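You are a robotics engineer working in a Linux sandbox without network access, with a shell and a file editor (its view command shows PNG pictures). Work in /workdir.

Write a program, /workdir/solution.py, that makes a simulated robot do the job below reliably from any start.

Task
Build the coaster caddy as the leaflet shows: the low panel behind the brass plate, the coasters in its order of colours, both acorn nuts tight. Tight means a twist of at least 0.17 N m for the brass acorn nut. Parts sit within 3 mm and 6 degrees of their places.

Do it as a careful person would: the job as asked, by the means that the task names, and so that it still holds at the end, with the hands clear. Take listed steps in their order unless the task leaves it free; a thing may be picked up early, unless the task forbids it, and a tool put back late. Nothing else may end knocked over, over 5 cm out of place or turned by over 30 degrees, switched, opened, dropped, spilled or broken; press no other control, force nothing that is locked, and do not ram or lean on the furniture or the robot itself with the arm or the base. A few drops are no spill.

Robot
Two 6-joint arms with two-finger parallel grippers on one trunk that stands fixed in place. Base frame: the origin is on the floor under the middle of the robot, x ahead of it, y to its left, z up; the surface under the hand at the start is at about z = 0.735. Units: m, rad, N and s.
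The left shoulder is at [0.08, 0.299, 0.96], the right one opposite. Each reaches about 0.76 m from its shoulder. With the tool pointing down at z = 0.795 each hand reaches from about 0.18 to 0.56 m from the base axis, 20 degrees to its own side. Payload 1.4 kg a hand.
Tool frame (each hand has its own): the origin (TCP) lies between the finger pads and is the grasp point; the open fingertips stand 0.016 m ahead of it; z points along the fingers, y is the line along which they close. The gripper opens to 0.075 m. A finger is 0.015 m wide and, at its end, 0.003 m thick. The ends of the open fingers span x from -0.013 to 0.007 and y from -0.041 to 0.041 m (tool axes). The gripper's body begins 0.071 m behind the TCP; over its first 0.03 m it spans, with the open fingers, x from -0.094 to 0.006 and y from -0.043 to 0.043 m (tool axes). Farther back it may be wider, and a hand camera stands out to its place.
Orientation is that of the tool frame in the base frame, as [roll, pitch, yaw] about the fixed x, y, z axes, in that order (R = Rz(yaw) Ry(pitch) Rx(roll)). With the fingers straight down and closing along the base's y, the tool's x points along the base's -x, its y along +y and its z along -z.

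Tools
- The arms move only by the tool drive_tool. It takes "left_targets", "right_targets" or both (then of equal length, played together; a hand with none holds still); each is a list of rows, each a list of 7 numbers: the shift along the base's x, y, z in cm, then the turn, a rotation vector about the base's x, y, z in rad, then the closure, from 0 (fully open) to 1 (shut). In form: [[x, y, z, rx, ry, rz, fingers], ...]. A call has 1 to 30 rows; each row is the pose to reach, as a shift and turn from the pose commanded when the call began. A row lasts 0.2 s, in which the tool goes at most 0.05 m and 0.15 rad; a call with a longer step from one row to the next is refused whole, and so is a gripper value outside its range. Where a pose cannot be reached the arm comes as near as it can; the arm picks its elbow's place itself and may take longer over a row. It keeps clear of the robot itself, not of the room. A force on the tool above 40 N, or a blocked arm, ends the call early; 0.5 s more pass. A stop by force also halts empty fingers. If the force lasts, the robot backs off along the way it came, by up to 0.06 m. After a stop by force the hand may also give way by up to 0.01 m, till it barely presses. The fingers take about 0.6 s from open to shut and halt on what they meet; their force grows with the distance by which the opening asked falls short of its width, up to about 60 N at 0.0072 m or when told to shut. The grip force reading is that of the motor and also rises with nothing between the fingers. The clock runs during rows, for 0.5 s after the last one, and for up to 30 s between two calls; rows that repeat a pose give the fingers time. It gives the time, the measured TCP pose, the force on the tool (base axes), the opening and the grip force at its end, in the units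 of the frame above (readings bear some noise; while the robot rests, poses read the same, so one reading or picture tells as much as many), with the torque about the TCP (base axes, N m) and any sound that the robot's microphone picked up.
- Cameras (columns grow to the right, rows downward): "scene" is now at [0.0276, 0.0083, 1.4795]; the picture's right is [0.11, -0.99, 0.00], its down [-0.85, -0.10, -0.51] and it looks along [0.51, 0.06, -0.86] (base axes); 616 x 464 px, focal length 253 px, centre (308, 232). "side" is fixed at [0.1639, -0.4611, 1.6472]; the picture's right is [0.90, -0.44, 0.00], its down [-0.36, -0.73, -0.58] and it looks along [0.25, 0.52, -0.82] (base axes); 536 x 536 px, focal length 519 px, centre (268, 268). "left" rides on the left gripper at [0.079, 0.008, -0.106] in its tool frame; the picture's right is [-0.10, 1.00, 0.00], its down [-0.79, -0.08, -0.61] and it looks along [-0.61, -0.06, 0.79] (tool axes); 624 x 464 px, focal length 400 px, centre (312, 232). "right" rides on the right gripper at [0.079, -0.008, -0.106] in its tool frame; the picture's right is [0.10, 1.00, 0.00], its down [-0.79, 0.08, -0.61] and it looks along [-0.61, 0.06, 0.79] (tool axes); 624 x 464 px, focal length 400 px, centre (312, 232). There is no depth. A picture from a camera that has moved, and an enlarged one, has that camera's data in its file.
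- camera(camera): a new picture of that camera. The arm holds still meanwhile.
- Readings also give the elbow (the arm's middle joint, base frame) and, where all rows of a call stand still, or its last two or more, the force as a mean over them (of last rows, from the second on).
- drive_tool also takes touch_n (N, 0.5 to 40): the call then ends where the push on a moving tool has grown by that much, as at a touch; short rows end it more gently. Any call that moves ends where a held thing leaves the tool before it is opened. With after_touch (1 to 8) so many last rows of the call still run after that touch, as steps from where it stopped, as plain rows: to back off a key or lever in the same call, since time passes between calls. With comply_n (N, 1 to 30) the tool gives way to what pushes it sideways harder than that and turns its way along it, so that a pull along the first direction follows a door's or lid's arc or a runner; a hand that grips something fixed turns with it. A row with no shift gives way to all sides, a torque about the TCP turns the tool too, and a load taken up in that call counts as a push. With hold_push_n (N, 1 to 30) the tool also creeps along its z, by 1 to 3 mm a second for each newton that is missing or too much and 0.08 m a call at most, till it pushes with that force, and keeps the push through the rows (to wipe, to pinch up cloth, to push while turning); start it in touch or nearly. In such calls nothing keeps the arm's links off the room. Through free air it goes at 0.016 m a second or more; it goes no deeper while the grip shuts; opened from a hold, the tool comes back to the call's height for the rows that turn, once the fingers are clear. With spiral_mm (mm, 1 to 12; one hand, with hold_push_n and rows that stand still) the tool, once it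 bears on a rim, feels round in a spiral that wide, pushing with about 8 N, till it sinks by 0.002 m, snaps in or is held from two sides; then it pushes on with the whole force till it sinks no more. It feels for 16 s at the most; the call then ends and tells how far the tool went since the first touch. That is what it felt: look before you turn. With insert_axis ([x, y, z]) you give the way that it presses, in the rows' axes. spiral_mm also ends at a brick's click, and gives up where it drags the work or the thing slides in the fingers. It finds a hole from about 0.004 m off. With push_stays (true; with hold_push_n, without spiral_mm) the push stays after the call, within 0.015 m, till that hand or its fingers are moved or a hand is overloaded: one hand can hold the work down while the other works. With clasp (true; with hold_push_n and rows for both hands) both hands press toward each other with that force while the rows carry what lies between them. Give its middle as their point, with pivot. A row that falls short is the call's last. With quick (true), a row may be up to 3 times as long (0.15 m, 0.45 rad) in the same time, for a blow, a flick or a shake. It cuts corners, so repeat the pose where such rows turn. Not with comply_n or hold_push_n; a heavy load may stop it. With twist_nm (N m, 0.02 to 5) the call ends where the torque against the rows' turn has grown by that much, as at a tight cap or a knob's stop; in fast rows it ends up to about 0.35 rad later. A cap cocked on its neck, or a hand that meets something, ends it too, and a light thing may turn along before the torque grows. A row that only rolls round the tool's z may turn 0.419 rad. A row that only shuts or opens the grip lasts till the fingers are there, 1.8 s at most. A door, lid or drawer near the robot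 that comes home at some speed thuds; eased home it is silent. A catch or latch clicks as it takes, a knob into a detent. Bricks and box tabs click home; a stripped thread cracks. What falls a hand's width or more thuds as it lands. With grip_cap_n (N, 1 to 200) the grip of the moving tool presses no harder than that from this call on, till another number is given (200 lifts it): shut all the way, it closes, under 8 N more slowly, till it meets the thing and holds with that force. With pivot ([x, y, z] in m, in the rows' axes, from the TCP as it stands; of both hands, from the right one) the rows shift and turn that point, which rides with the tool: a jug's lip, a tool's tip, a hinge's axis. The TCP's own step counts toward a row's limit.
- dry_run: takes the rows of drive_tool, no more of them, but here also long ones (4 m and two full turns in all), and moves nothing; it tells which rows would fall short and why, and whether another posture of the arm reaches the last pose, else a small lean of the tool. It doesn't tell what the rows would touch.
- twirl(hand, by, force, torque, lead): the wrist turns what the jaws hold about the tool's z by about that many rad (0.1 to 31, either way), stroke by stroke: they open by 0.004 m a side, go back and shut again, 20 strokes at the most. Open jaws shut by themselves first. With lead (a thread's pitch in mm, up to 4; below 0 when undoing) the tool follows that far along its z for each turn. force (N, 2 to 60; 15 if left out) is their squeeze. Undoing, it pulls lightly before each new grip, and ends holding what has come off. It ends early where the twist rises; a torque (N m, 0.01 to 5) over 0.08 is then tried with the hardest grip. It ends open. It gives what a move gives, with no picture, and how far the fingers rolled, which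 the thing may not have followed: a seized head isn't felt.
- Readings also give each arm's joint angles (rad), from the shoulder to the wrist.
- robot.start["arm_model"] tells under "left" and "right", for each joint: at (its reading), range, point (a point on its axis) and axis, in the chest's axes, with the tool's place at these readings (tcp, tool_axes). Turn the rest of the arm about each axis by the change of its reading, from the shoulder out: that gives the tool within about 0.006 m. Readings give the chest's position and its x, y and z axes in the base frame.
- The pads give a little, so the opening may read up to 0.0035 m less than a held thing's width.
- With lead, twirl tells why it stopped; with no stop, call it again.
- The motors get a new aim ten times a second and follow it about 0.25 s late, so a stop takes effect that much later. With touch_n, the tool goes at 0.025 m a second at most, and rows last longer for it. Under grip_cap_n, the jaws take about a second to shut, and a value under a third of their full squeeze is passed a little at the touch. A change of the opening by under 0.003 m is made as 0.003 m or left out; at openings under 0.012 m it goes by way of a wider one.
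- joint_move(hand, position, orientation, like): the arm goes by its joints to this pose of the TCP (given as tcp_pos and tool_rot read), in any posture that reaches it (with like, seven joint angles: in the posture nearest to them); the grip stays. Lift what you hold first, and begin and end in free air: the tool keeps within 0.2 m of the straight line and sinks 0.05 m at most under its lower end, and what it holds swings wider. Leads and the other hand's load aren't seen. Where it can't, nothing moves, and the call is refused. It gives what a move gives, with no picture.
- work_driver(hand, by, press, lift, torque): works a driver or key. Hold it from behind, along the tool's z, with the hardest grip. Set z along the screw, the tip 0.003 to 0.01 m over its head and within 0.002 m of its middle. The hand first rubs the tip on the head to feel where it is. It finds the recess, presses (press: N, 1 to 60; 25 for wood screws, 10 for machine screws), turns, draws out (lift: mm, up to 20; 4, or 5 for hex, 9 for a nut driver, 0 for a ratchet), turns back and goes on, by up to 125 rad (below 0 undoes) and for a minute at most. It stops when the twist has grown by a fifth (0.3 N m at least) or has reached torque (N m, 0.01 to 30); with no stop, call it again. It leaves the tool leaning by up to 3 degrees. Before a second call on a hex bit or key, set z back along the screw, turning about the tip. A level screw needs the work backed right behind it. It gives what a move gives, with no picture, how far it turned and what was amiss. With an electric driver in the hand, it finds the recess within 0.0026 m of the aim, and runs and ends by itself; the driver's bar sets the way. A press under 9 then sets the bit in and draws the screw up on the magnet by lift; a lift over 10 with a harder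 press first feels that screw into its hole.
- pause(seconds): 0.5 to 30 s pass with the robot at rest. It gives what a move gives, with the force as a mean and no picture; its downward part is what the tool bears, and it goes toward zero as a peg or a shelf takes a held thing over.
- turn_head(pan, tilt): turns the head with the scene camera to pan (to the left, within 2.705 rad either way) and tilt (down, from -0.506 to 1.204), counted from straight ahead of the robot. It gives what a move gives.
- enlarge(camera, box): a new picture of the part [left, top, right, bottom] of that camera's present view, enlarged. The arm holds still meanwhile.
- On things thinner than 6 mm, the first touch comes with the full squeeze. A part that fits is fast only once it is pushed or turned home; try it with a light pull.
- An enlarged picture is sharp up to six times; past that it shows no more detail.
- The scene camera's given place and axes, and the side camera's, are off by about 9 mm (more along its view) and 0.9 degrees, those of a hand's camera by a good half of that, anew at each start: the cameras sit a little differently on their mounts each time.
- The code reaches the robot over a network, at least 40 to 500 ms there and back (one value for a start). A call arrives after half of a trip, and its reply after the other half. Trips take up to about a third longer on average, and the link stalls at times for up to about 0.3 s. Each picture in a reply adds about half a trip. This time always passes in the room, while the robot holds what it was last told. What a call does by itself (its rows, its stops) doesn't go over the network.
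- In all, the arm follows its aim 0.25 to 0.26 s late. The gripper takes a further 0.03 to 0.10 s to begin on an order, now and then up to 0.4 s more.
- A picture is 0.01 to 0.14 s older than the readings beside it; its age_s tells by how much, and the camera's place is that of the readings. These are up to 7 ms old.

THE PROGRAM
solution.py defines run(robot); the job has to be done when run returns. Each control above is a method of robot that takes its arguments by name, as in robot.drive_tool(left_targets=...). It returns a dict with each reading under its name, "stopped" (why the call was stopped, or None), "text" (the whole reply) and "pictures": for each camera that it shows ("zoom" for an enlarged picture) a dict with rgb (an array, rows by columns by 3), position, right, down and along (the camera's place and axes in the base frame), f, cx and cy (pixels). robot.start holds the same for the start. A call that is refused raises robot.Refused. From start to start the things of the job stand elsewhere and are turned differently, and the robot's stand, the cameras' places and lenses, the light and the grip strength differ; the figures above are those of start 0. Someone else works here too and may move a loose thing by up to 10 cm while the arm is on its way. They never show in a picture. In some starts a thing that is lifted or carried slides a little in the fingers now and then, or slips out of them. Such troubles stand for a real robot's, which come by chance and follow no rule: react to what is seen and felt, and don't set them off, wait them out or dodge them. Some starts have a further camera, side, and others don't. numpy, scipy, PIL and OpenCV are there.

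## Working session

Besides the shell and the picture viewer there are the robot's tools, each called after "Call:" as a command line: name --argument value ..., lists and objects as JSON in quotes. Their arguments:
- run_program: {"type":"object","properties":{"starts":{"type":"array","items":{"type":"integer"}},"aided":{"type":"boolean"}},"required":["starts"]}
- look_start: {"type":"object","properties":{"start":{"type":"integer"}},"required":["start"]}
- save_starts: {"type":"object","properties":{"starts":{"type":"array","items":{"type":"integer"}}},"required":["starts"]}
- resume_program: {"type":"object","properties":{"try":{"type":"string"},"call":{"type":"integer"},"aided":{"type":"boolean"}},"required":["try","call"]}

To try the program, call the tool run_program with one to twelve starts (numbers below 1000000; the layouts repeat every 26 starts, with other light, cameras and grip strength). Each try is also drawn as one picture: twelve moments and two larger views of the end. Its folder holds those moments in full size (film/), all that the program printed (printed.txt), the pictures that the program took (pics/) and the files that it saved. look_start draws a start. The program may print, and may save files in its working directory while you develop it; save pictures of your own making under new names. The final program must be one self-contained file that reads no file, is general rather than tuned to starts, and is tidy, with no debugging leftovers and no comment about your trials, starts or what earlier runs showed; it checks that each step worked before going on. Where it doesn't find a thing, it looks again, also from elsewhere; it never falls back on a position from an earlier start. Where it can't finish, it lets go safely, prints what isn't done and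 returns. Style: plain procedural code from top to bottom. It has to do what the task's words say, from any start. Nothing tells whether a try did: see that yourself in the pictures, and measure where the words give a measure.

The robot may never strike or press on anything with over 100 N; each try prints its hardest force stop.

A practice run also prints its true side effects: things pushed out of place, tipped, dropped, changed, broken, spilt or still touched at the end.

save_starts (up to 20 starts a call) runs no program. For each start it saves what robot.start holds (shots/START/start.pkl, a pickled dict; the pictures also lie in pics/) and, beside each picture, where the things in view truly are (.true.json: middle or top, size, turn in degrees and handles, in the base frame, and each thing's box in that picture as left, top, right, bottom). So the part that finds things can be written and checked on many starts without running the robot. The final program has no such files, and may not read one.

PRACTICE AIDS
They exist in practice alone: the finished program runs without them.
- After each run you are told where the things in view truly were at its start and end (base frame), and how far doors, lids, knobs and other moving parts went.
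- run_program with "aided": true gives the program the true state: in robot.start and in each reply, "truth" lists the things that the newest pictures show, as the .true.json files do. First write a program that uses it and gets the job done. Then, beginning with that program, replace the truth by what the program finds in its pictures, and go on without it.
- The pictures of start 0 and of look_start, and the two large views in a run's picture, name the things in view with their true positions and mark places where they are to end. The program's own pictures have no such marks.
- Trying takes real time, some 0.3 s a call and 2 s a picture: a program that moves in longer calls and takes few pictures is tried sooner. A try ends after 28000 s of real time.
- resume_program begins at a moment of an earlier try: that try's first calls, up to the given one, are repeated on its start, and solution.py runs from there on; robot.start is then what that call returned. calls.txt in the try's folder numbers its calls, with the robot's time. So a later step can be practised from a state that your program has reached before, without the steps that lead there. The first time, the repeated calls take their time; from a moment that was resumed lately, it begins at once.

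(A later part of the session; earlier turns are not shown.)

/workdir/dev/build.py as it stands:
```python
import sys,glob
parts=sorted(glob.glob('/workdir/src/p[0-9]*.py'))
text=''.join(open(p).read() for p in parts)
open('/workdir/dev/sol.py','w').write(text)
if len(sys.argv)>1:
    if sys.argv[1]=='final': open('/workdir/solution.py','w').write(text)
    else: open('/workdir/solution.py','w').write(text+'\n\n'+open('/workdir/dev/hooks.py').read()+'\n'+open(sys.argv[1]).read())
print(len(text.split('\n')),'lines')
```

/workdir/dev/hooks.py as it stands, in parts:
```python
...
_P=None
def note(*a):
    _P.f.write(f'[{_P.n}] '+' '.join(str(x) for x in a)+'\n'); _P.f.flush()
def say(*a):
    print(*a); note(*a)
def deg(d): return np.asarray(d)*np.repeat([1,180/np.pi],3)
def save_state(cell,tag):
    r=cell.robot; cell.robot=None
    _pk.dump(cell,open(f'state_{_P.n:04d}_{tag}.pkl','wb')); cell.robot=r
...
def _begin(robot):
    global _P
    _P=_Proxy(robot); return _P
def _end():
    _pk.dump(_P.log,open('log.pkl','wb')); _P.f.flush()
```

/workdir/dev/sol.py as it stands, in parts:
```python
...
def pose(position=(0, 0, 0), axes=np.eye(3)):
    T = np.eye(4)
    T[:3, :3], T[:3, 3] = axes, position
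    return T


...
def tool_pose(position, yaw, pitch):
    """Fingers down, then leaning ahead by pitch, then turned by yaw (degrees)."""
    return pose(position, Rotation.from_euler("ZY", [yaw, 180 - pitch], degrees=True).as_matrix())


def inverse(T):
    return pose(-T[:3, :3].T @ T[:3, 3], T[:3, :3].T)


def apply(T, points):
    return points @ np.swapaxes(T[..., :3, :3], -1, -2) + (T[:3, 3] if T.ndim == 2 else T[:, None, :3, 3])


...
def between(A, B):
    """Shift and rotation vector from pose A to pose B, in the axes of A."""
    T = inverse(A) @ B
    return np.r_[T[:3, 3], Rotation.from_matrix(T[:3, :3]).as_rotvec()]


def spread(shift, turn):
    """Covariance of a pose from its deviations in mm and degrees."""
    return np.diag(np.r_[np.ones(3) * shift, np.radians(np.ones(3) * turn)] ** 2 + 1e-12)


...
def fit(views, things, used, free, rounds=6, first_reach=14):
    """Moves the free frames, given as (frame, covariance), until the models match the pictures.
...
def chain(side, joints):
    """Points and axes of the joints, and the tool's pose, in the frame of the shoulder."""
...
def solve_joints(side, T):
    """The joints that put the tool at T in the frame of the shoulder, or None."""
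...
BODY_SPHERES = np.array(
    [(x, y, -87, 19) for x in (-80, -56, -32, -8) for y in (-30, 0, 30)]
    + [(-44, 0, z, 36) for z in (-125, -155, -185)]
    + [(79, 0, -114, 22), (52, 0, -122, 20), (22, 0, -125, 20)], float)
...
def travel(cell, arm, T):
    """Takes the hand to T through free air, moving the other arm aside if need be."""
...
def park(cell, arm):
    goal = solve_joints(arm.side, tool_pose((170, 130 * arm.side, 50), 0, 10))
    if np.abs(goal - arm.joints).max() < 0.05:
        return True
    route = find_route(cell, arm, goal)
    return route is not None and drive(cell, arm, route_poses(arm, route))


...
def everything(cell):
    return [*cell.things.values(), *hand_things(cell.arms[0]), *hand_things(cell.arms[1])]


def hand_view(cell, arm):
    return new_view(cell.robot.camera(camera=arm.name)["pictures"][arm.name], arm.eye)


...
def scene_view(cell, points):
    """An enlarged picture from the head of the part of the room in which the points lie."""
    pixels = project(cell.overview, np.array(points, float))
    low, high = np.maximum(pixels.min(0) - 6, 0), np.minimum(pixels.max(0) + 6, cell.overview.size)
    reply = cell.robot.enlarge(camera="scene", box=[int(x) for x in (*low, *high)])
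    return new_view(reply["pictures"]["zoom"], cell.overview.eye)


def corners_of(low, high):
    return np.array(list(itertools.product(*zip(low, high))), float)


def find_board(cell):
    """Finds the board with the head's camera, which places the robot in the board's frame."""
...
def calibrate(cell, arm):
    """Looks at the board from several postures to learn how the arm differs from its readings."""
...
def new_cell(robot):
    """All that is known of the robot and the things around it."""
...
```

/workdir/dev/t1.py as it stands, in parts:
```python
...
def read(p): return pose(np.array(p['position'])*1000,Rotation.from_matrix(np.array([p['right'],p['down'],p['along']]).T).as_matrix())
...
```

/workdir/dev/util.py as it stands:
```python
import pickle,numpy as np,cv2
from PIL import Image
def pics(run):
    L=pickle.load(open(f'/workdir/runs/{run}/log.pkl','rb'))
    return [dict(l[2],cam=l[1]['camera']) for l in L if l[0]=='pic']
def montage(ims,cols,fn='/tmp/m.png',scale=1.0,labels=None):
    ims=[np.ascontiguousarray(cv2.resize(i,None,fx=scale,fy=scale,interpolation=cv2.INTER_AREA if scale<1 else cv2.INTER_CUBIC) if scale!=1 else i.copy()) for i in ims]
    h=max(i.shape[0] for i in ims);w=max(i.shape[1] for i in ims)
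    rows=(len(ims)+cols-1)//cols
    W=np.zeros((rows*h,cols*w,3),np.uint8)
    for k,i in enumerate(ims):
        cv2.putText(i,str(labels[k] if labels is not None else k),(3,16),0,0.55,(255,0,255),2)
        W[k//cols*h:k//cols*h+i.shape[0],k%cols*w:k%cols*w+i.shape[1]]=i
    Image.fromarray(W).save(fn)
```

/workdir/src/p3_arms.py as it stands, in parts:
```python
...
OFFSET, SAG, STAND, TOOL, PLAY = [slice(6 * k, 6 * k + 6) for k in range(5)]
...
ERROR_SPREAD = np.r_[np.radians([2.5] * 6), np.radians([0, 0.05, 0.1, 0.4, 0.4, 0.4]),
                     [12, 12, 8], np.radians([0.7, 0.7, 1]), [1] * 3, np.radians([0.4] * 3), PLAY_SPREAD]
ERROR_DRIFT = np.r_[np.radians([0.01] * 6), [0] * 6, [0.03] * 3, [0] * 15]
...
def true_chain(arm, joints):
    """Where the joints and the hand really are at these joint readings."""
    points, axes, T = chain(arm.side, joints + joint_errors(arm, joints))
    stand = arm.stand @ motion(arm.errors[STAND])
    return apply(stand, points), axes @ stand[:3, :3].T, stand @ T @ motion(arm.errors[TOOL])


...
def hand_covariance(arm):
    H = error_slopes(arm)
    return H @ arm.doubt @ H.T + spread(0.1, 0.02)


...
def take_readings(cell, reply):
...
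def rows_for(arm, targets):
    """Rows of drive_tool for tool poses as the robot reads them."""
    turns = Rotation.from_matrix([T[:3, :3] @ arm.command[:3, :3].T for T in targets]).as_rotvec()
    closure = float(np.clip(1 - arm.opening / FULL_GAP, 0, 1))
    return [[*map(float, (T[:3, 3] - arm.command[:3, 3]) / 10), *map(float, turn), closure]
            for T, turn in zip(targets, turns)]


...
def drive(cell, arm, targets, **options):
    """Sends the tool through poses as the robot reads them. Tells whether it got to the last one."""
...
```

```bash
cd /workdir/dev && sed -i 's/\[12, 12, 8\], np.radians(\[0.7, 0.7, 1\])/[15, 15, 8], np.radians([0.7, 0.7, 1.2])/' ../src/p3_arms.py && cat > e1.py <<'EOF'
_lh=locate_hand
def locate_hand(cell,arm,view):
    p=true_chain(arm,arm.joints)[2];c=np.sqrt(np.diag(hand_covariance(arm)))
    ok=_lh(cell,arm,view)
    say(arm.name,ok,'innov',deg(between(p,arm.hand.pose)),'sig',deg(c));return ok
def run(robot):
    robot=_begin(robot);cell=new_cell(robot);t0=_time.time()
    for arm in cell.arms: say('park',park(cell,arm))
    find_board(cell);say(inverse(cell.body.pose)[:3,3])
    scene_view(cell,corners_of((190,-250,0),(300,250,260)))
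    for arm in cell.arms:
        calibrate(cell,arm);say(deg(arm.errors[STAND]),np.degrees(arm.errors[OFFSET]),np.degrees(arm.errors[SAG]),deg(arm.errors[TOOL]))
    save_state(cell,'cal');say('real',_time.time()-t0,'sim',_P.t)
    L,R=cell.arms;park(cell,L)
    T=tool_pose((-60,-93,200),0,20);travel(cell,R,T)
    for k in range(3):
        note('settle',1000*0+R.read[:3,3]-R.command[:3,3]);take_readings(cell,robot.pause(seconds=1))
    c0=R.command.copy();things=list(cell.things.values())
    for ax,pics in((1,1),(0,0),(2,0)):
        for d in [.5,1,1.5,2,3,4,3.5,3,2.5,2,1,0,-1,-2,-1.5,-1,0]:
            c=c0.copy();c[ax,3]+=d;drive(cell,R,[c,c]);o=''
            if pics:
                v=hand_view(cell,R);p=R.hand.pose.copy();fit([v],everything(cell),things,[(R.hand,spread(2,.3))]);o=R.hand.pose[:3,3]-p[:3,3]
            note('step',ax,d,R.read[:3,3]-c0[:3,3],o,R.force)
    # trunk probes
    for y,z,yaw,pitch in[(0,800,0,0),(0,800,0,30),(0,820,0,50),(0,950,0,40),(-100,850,0,45),(0,850,90,20),(0,850,60,40),(-300,850,0,45)]:
        Ts=[tool_pose((x,y,z),yaw,pitch) for x in range(420,140,-10)]
        r=robot.dry_run(right_targets=rows_for(R,Ts));note(y,z,yaw,pitch,r['text'][:400],[k for k in r])
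    _end()
EOF
python3 build.py e1.py
```

```text
952 lines
```

Call:
run_program --starts '[2]'

```text
start 2: the program ran to its end; ended at 210 s after 111 calls; force stops 0; side effects: none; picture: runs/007_start2/film.png
truly, at the start (base frame, m): walnut caddy end middle [0.53, -0.213, 0.806], turned 90.0 degrees; walnut caddy end middle [0.53, -0.283, 0.806], turned 90.0 degrees; tall leather panel middle [0.455, 0.202, 0.776], turned -90.0 degrees; low leather panel middle [0.4, 0.202, 0.762], turned -90.0 degrees; small burgundy coaster middle [0.54, 0.181, 0.789], turned -90.0 degrees; small green coaster middle [0.54, 0.292, 0.789], turned -90.0 degrees; small black coaster middle [0.54, 0.107, 0.789], turned -90.0 degrees; small black coaster middle [0.54, 0.218, 0.789], turned -90.0 degrees; small green coaster middle [0.54, 0.144, 0.789], turned -90.0 degrees; small burgundy coaster middle [0.54, 0.255, 0.789], turned -90.0 degrees; caddy handle middle [0.41, -0.253, 0.76], turned -90.0 degrees; brass acorn nut middle [0.473, -0.358, 0.754], turned 165.0 degrees; brass acorn nut middle [0.55, -0.353, 0.754], turned -90.0 degrees; caddy base middle [0.5, -0.043, 0.822], turned -90.0 degrees; caddy project board middle [0.5, -0.043, 0.752], turned -90.0 degrees; brass letter y type middle [0.57, 0.438, 0.754], turned 87.0 degrees
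truly, at the end (base frame, m): walnut caddy end middle [0.53, -0.213, 0.806], turned 90.0 degrees; walnut caddy end middle [0.53, -0.283, 0.806], turned 90.0 degrees; tall leather panel middle [0.455, 0.202, 0.776], turned -90.0 degrees; low leather panel middle [0.4, 0.202, 0.762], turned -90.0 degrees; small burgundy coaster middle [0.54, 0.181, 0.789], turned -90.0 degrees; small green coaster middle [0.54, 0.292, 0.789], turned -90.0 degrees; small black coaster middle [0.54, 0.107, 0.789], turned -90.0 degrees; small black coaster middle [0.54, 0.218, 0.789], turned -90.0 degrees; small green coaster middle [0.54, 0.144, 0.789], turned -90.0 degrees; small burgundy coaster middle [0.54, 0.255, 0.789], turned -90.0 degrees; caddy handle middle [0.41, -0.253, 0.76], turned -90.0 degrees; brass acorn nut middle [0.473, -0.358, 0.754], turned 165.0 degrees; brass acorn nut middle [0.55, -0.353, 0.754], turned -90.0 degrees; caddy base middle [0.5, -0.043, 0.822], turned -90.0 degrees; caddy project board middle [0.5, -0.043, 0.752], turned -90.0 degrees; brass letter y type middle [0.57, 0.438, 0.754], turned 87.0 degrees
park True
park True
[502.16 -35.28 744.  ]
left True innov [-5.57 10.58  0.28 -0.95  0.85 -1.73] sig [23.37 22.74 18.93  3.42  3.87  3.75]
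left True innov [-3.84 -1.04  0.43  0.66 -0.07  0.07] sig [2.8  3.34 2.05 0.69 0.69 0.36]
left True innov [ 2.76  0.02 -1.51 -0.09  0.24 -0.11] sig [1.63 1.79 2.5  0.31 0.21 0.21]
left True innov [-0.02 -0.48 -0.16  0.05  0.02  0.01] sig [0.95 1.07 0.51 0.17 0.17 0.17]
left True innov [ 0.77 -0.54  0.49 -0.06  0.01  0.2 ] sig [0.69 0.92 0.48 0.16 0.16 0.17]
left True innov [ 0.59  1.75 -0.18 -0.03 -0.02  0.08] sig [1.02 0.97 1.1  0.19 0.18 0.19]
[10.33  5.42 -2.87  0.38 -0.79  0.14] [-0.61 -0.1  -0.42  2.6  -0.59  1.38] [0.   0.05 0.13 0.57 0.71 0.71] [ 0.7  -0.42  0.82  0.18 -0.06  0.01]
right True innov [-9.09  5.87 -1.78  1.02 -1.5  -1.58] sig [23.27 22.08 17.65  3.08  4.2   3.69]
right True innov [-2.15  1.03  0.59 -0.33 -0.44 -0.11] sig [3.85 3.44 2.26 0.72 0.78 0.34]
right True innov [ 1.55 -0.35 -2.17  0.22  0.41  0.12] sig [1.43 1.62 2.22 0.3  0.2  0.22]
right True innov [ 0.74 -0.74  0.36  0.07  0.04  0.04] sig [0.91 1.02 0.48 0.18 0.18 0.17]
right True innov [-0.29  1.78  0.1   0.12  0.09 -0.1 ] sig [0.68 0.93 0.46 0.16 0.15 0.17]
right True innov [ 0.66 -1.04  0.73 -0.06  0.1  -0.29] sig [1.2  0.86 1.31 0.17 0.2  0.17]
[ 7.75  4.06 -1.21 -0.18 -1.47  0.18] [ 0.8   0.53  0.16  0.04  1.02 -0.67] [0.   0.04 0.12 0.37 0.69 0.7 ] [ 0.48 -0.05  0.16  0.08  0.2  -0.02]
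real 129.78958940505981 sim 102.7
```

```bash
cd /workdir/runs/007_start2; grep -v '^  #' trace.txt | tail -63 | cut -c1-420; ls pics | grep zoom
```

```text
[30] real 129.78958940505981 sim 102.7
[32] settle [ 0.01 -0.1   0.21]
[33] settle [ 0.11 -0.1   0.21]
[34] settle [ 0.11 -0.1   0.21]
[37] step 1 0.5 [ 0.21 -0.1   0.21] [-0.28  1.18  0.38] [-0.6 -1.3 -0.2]
[39] step 1 1 [ 0.11  0.9  -0.19] [0.17 0.4  0.17] [-1.6 -0.9  0.1]
[41] step 1 1.5 [ 0.11  1.   -0.19] [0.23 0.32 0.21] [-0.7 -0.7 -0.5]
[43] step 1 2 [ 0.41  1.9  -0.19] [ 0.54 -0.2   0.49] [-0.9 -0.3 -0.4]
[45] step 1 3 [-0.09  2.7  -0.09] [ 0.76 -0.41  0.41] [-0.9 -0.8 -0.2]
[47] step 1 4 [0.61 3.9  0.41] [ 0.42 -0.55  0.22] [-1.7 -0.9 -1. ]
[49] step 1 3.5 [0.61 3.9  0.41] [ 0.47 -0.47  0.24] [-0.5 -0.7 -0.6]
[51] step 1 3 [0.41 3.4  0.21] [ 0.28 -0.09 -0.01] [2.  0.9 0.8]
[53] step 1 2.5 [0.31 3.4  0.21] [ 0.34 -0.08 -0.02] [-0.6 -0.2  0.2]
[55] step 1 2 [0.21 2.6  0.01] [0.42 0.7  0.15] [-0.1 -0.2  0.5]
[57] step 1 1 [-0.29  1.8  -0.59] [-0.24  0.98 -0.19] [0.9 0.  0.4]
[59] step 1 0 [-0.49 -0.   -1.09] [-0.1   1.45  0.02] [-1.  -0.3 -1.3]
[61] step 1 -1 [-0.29 -1.   -0.79] [-0.25  1.59 -0.05] [ 1.1  0.  -0.9]
[63] step 1 -2 [-0.19 -1.7  -0.39] [-0.28  1.35 -0.13] [2.5 1.3 0.8]
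[65] step 1 -1.5 [-0.19 -1.8  -0.39] [-0.3   1.34 -0.12] [0.9 1.3 0.3]
[67] step 1 -1 [-0.39 -1.   -0.49] [0.01 0.58 0.  ] [1.5 0.6 0.1]
[69] step 1 0 [-0.59 -0.4   0.01] [0.47 0.12 0.05] [ 0.9 -0.7 -0.4]
[70] step 0 0.5 [-0.59 -0.4   0.01]  [-0.4 -0.8 -0.7]
[71] step 0 1 [ 0.41 -0.6   0.31]  [-1.6 -0.6 -0.9]
[72] step 0 1.5 [1.91 0.6  0.41]  [-1.9 -1.4 -1.7]
[73] step 0 2 [2.01 0.6  0.41]  [-1.3 -0.2 -0.2]
[74] step 0 3 [3.31 0.6  0.91]  [-1.8 -0.8 -0.9]
[75] step 0 4 [ 3.71 -0.2   0.81]  [-1.3 -0.2 -0.2]
[76] step 0 3.5 [ 3.71 -0.2   0.71]  [-1.4 -0.3 -0.3]
[77] step 0 3 [ 3.01 -0.4   0.11]  [ 0.5  0.9 -0.1]
[78] step 0 2.5 [ 3.01 -0.4   0.11]  [0.5 0.  1. ]
[79] step 0 2 [ 1.51 -0.3  -0.69]  [ 1.9  1.2 -0.1]
[80] step 0 1 [ 0.51 -0.4  -0.29]  [0.5 1.3 0.9]
[81] step 0 0 [-0.39  0.2  -0.19]  [2.  0.4 0.5]
[82] step 0 -1 [-0.39  0.2  -0.19]  [0.9 0.9 0. ]
[83] step 0 -2 [-1.99  0.1  -0.69]  [ 0.7  0.6 -0.6]
[84] step 0 -1.5 [-1.99  0.1  -0.69]  [0.6 0.1 0.5]
[85] step 0 -1 [-1.29 -0.3  -0.49]  [-0.9  0.7 -0.6]
[86] step 0 0 [-0.49 -0.3  -0.29]  [-1.3 -1.3 -0.6]
[87] step 2 0.5 [-0.49 -0.3  -0.29]  [-1.1 -2.1 -0.3]
[88] step 2 1 [-0.39 -0.4   0.11]  [-1.1 -0.9 -0.9]
[89] step 2 1.5 [ 0.01 -0.3   0.71]  [-0.5  0.1 -0.8]
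[90] step 2 2 [ 0.51 -0.2   1.51]  [-1.2 -0.2 -1.9]
[91] step 2 3 [ 0.21 -0.1   2.41]  [-1.2 -0.5  0.1]
[92] step 2 4 [ 0.61 -0.1   3.61]  [-1.5 -1.  -0.5]
[93] step 2 3.5 [ 0.61 -0.1   3.71]  [-1.  -0.7  0. ]
[94] step 2 3 [-0.29  0.1   2.81]  [ 0.6  0.1 -0.2]
[95] step 2 2.5 [-0.29 -0.    2.81]  [ 1.8  1.1 -0.5]
[96] step 2 2 [-0.49 -0.3   1.81]  [ 0.2  0.  -1. ]
[97] step 2 1 [-0.79 -0.7   0.41]  [ 1.  -0.1 -0.1]
[98] step 2 0 [-0.39 -0.5   0.31]  [0.5 0.3 0.3]
[99] step 2 -1 [-0.69 -0.3  -0.89]  [-1.1 -0.5  0.2]
[100] step 2 -2 [-0.19 -0.2  -1.49]  [0.5 0.3 1.2]
[101] step 2 -1.5 [-0.19 -0.2  -1.59]  [-0.1 -0.3 -0.2]
[102] step 2 -1 [-0.29 -0.4  -1.29]  [-0.3 -0.4 -1.1]
[103] step 2 0 [-0.19 -0.4  -1.29]  [-0.4 -0.4  0.5]
[104] 0 800 0 0 right hand would fall short: row 27, 28 (row 27: the arm would meet the robot's body; short by 0.011 m and 0.0 rad; no clear posture reaches the last pose from here) ['stopped', 'text', 'right hand would fall short', 'pictures']
[105] 0 800 0 30 right hand would fall short: row 12, 13, 14, 15, 16, 17, 18, 19, 20, 21, 22, 23, 24, 25, 26, 27, 28 (row 12: the arm would meet the robot's body; short by 0.004 m and 0.0 rad; no clear posture reaches the last pose from here) ['stopped', 'text', 'right hand would fall short', 'pictures']
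[106] 0 820 0 50 right hand would fall short: row 11, 12, 13, 14, 15, 16, 17, 18, 19, 20, 21, 22, 23, 24, 25, 26, 27, 28 (row 11: the arm would meet the robot's body; short by 0.004 m and 0.0 rad; no clear posture reaches the last pose from here) ['stopped', 'text', 'right hand would fall short', 'pictures']
[107] 0 950 0 40 every row is in reach ['stopped', 'text', 'every row is in reach', 'pictures']
[108] -100 850 0 45 right hand would fall short: row 26, 27, 28 (row 26: the arm would meet the robot's body; short by 0.011 m and 0.0 rad; no clear posture reaches the last pose from here) ['stopped', 'text', 'right hand would fall short', 'pictures']
[109] 0 850 90 20 right hand would fall short: row 23, 24, 25, 26, 27, 28 (row 23: the arm would meet the robot's body; short by 0.01 m and 0.0 rad; no clear posture reaches the last pose from here) ['stopped', 'text', 'right hand would fall short', 'pictures']
[110] 0 850 60 40 right hand would fall short: row 23, 24, 25, 26, 27, 28 (row 23: the arm would meet the robot's body; short by 0.011 m and 0.0 rad; no clear posture reaches the last pose from here) ['stopped', 'text', 'right hand would fall short', 'pictures']
[111] -300 850 0 45 right hand would fall short: row 18, 19, 20, 21, 22, 23, 24, 25, 26, 27, 28 (row 18: the arm would meet the robot's body; short by 0.011 m and 0.0 rad; no clear posture reaches the last pose from here) ['stopped', 'text', 'right hand would fall short', 'pictures']
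006_zoom.json
006_zoom.png
007_zoom.json
007_zoom.png
```

```bash
cd /workdir/dev && cat > t3.py <<'EOF'
from sol import *
np.set_printoptions(precision=2,suppress=True,linewidth=200)
sh=pose((60,-300,960))
for y,z,yaw,pitch,row in[(0,800,0,0,27),(0,800,0,30,12),(0,820,0,50,11),(0,950,0,40,28),(-100,850,0,45,26),(0,850,90,20,23),(0,850,60,40,23),(-300,850,0,45,18)]:
    T=tool_pose((430-10*row,y,z),yaw,pitch);q=solve_joints(-1,inverse(sh)@T)
    P=apply(sh,chain(-1,q)[0]);B=apply(T,BODY_SPHERES[:,:3]);cam=B[-3]
    seg=lambda a,b,X:np.linalg.norm(np.linspace(a,b,30)[:,None]-X,axis=2).min()
    print(T[:3,3],yaw,pitch,q,'cam',cam.round(),'cam-upper %.0f fore %.0f base %.0f'%(seg(P[1],P[2],cam[None]),seg(P[2],P[3],cam[None]),seg(P[0]-[0,0,30],P[1],cam[None])),'trunk cam %.0f body %.0f links'%(np.hypot(*cam[:2]),np.hypot(*B[:15,:2].T).min()),P[3].round(),P[4].round())
EOF
python3 t3.py; python3 -c "
from util import *
montage([np.array(Image.open(f).convert('RGB')) for f in ['/workdir/runs/007_start2/pics/007_zoom.png','/workdir/runs/007_start2/pics/005_scene.png']]+[np.array(Image.open('/workdir/runs/007_start2/film/'+f).convert('RGB'))[::1,::1] for f in sorted(__import__('os').listdir('/workdir/runs/007_start2/film'))[4:5]],3)"; ls ../runs/007_start2/film
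```

```text
[160.   0. 800.] 0 0 [1.12 0.45 2.03 0.66 1.57 1.12] cam [ 81.   0. 914.] cam-upper 277 fore 176 base 286 trunk cam 81 body 168 links [ 204.    0. 1040.] [204.   0. 966.]
[310.   0. 800.] 0 30 [0.97 0.49 2.   0.34 2.   0.9 ] cam [185.   0. 859.] cam-upper 318 fore 191 base 321 trunk cam 185 body 256 links [ 252.  -19. 1036.] [265.  -0. 966.]
[320.   0. 820.] 0 50 [1.08 0.41 2.18 0.04 2.31 0.88] cam [182.   0. 833.] cam-upper 329 fore 196 base 327 trunk cam 182 body 207 links [ 204.  -32. 1025.] [221.  -0. 961.]
[150.   0. 950.] 0 40 [1.51 0.11 1.87 1.11 2.27 1.5 ] cam [ 16.   0. 987.] cam-upper 279 fore 202 base 285 trunk cam 16 body 65 links [  77.   -3. 1180.] [  77.   -0. 1106.]
[ 170. -100.  850.] 0 45 [ 1.45 -0.11  2.56  0.58  2.35  1.41] cam [  34. -100.  875.] cam-upper 201 fore 204 base 198 trunk cam 105 body 122 links [  83. -109. 1072.] [  84. -100.  999.]
[200.   0. 850.] 90 20 [ 1.11  0.21  2.12  0.49  1.42 -0.43] cam [ 200. -113.  930.] cam-upper 215 fore 179 base 216 trunk cam 230 body 170 links [ 190.  -36. 1092.] [ 200.  -16. 1021.]
[200.   0. 850.] 60 40 [ 1.16 -0.01  2.52 -0.06  1.64  0.09] cam [ 133. -116.  887.] cam-upper 193 fore 177 base 191 trunk cam 176 body 152 links [ 144. -107. 1063.] [ 163.  -63. 1006.]
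[ 250. -300.  850.] 0 45 [ 0.   -0.93  3.01  0.28  1.57 -0.  ] cam [ 114. -300.  875.] cam-upper 92 fore 176 base 55 trunk cam 321 body 333 links [ 111. -300. 1051.] [ 164. -300.  999.]
00_0s.png
01_8s.png
02_30s.png
03_54s.png
04_68s.png
05_94s.png
06_117s.png
07_129s.png
08_144s.png
09_161s.png
10_190s.png
11_210s.png
```

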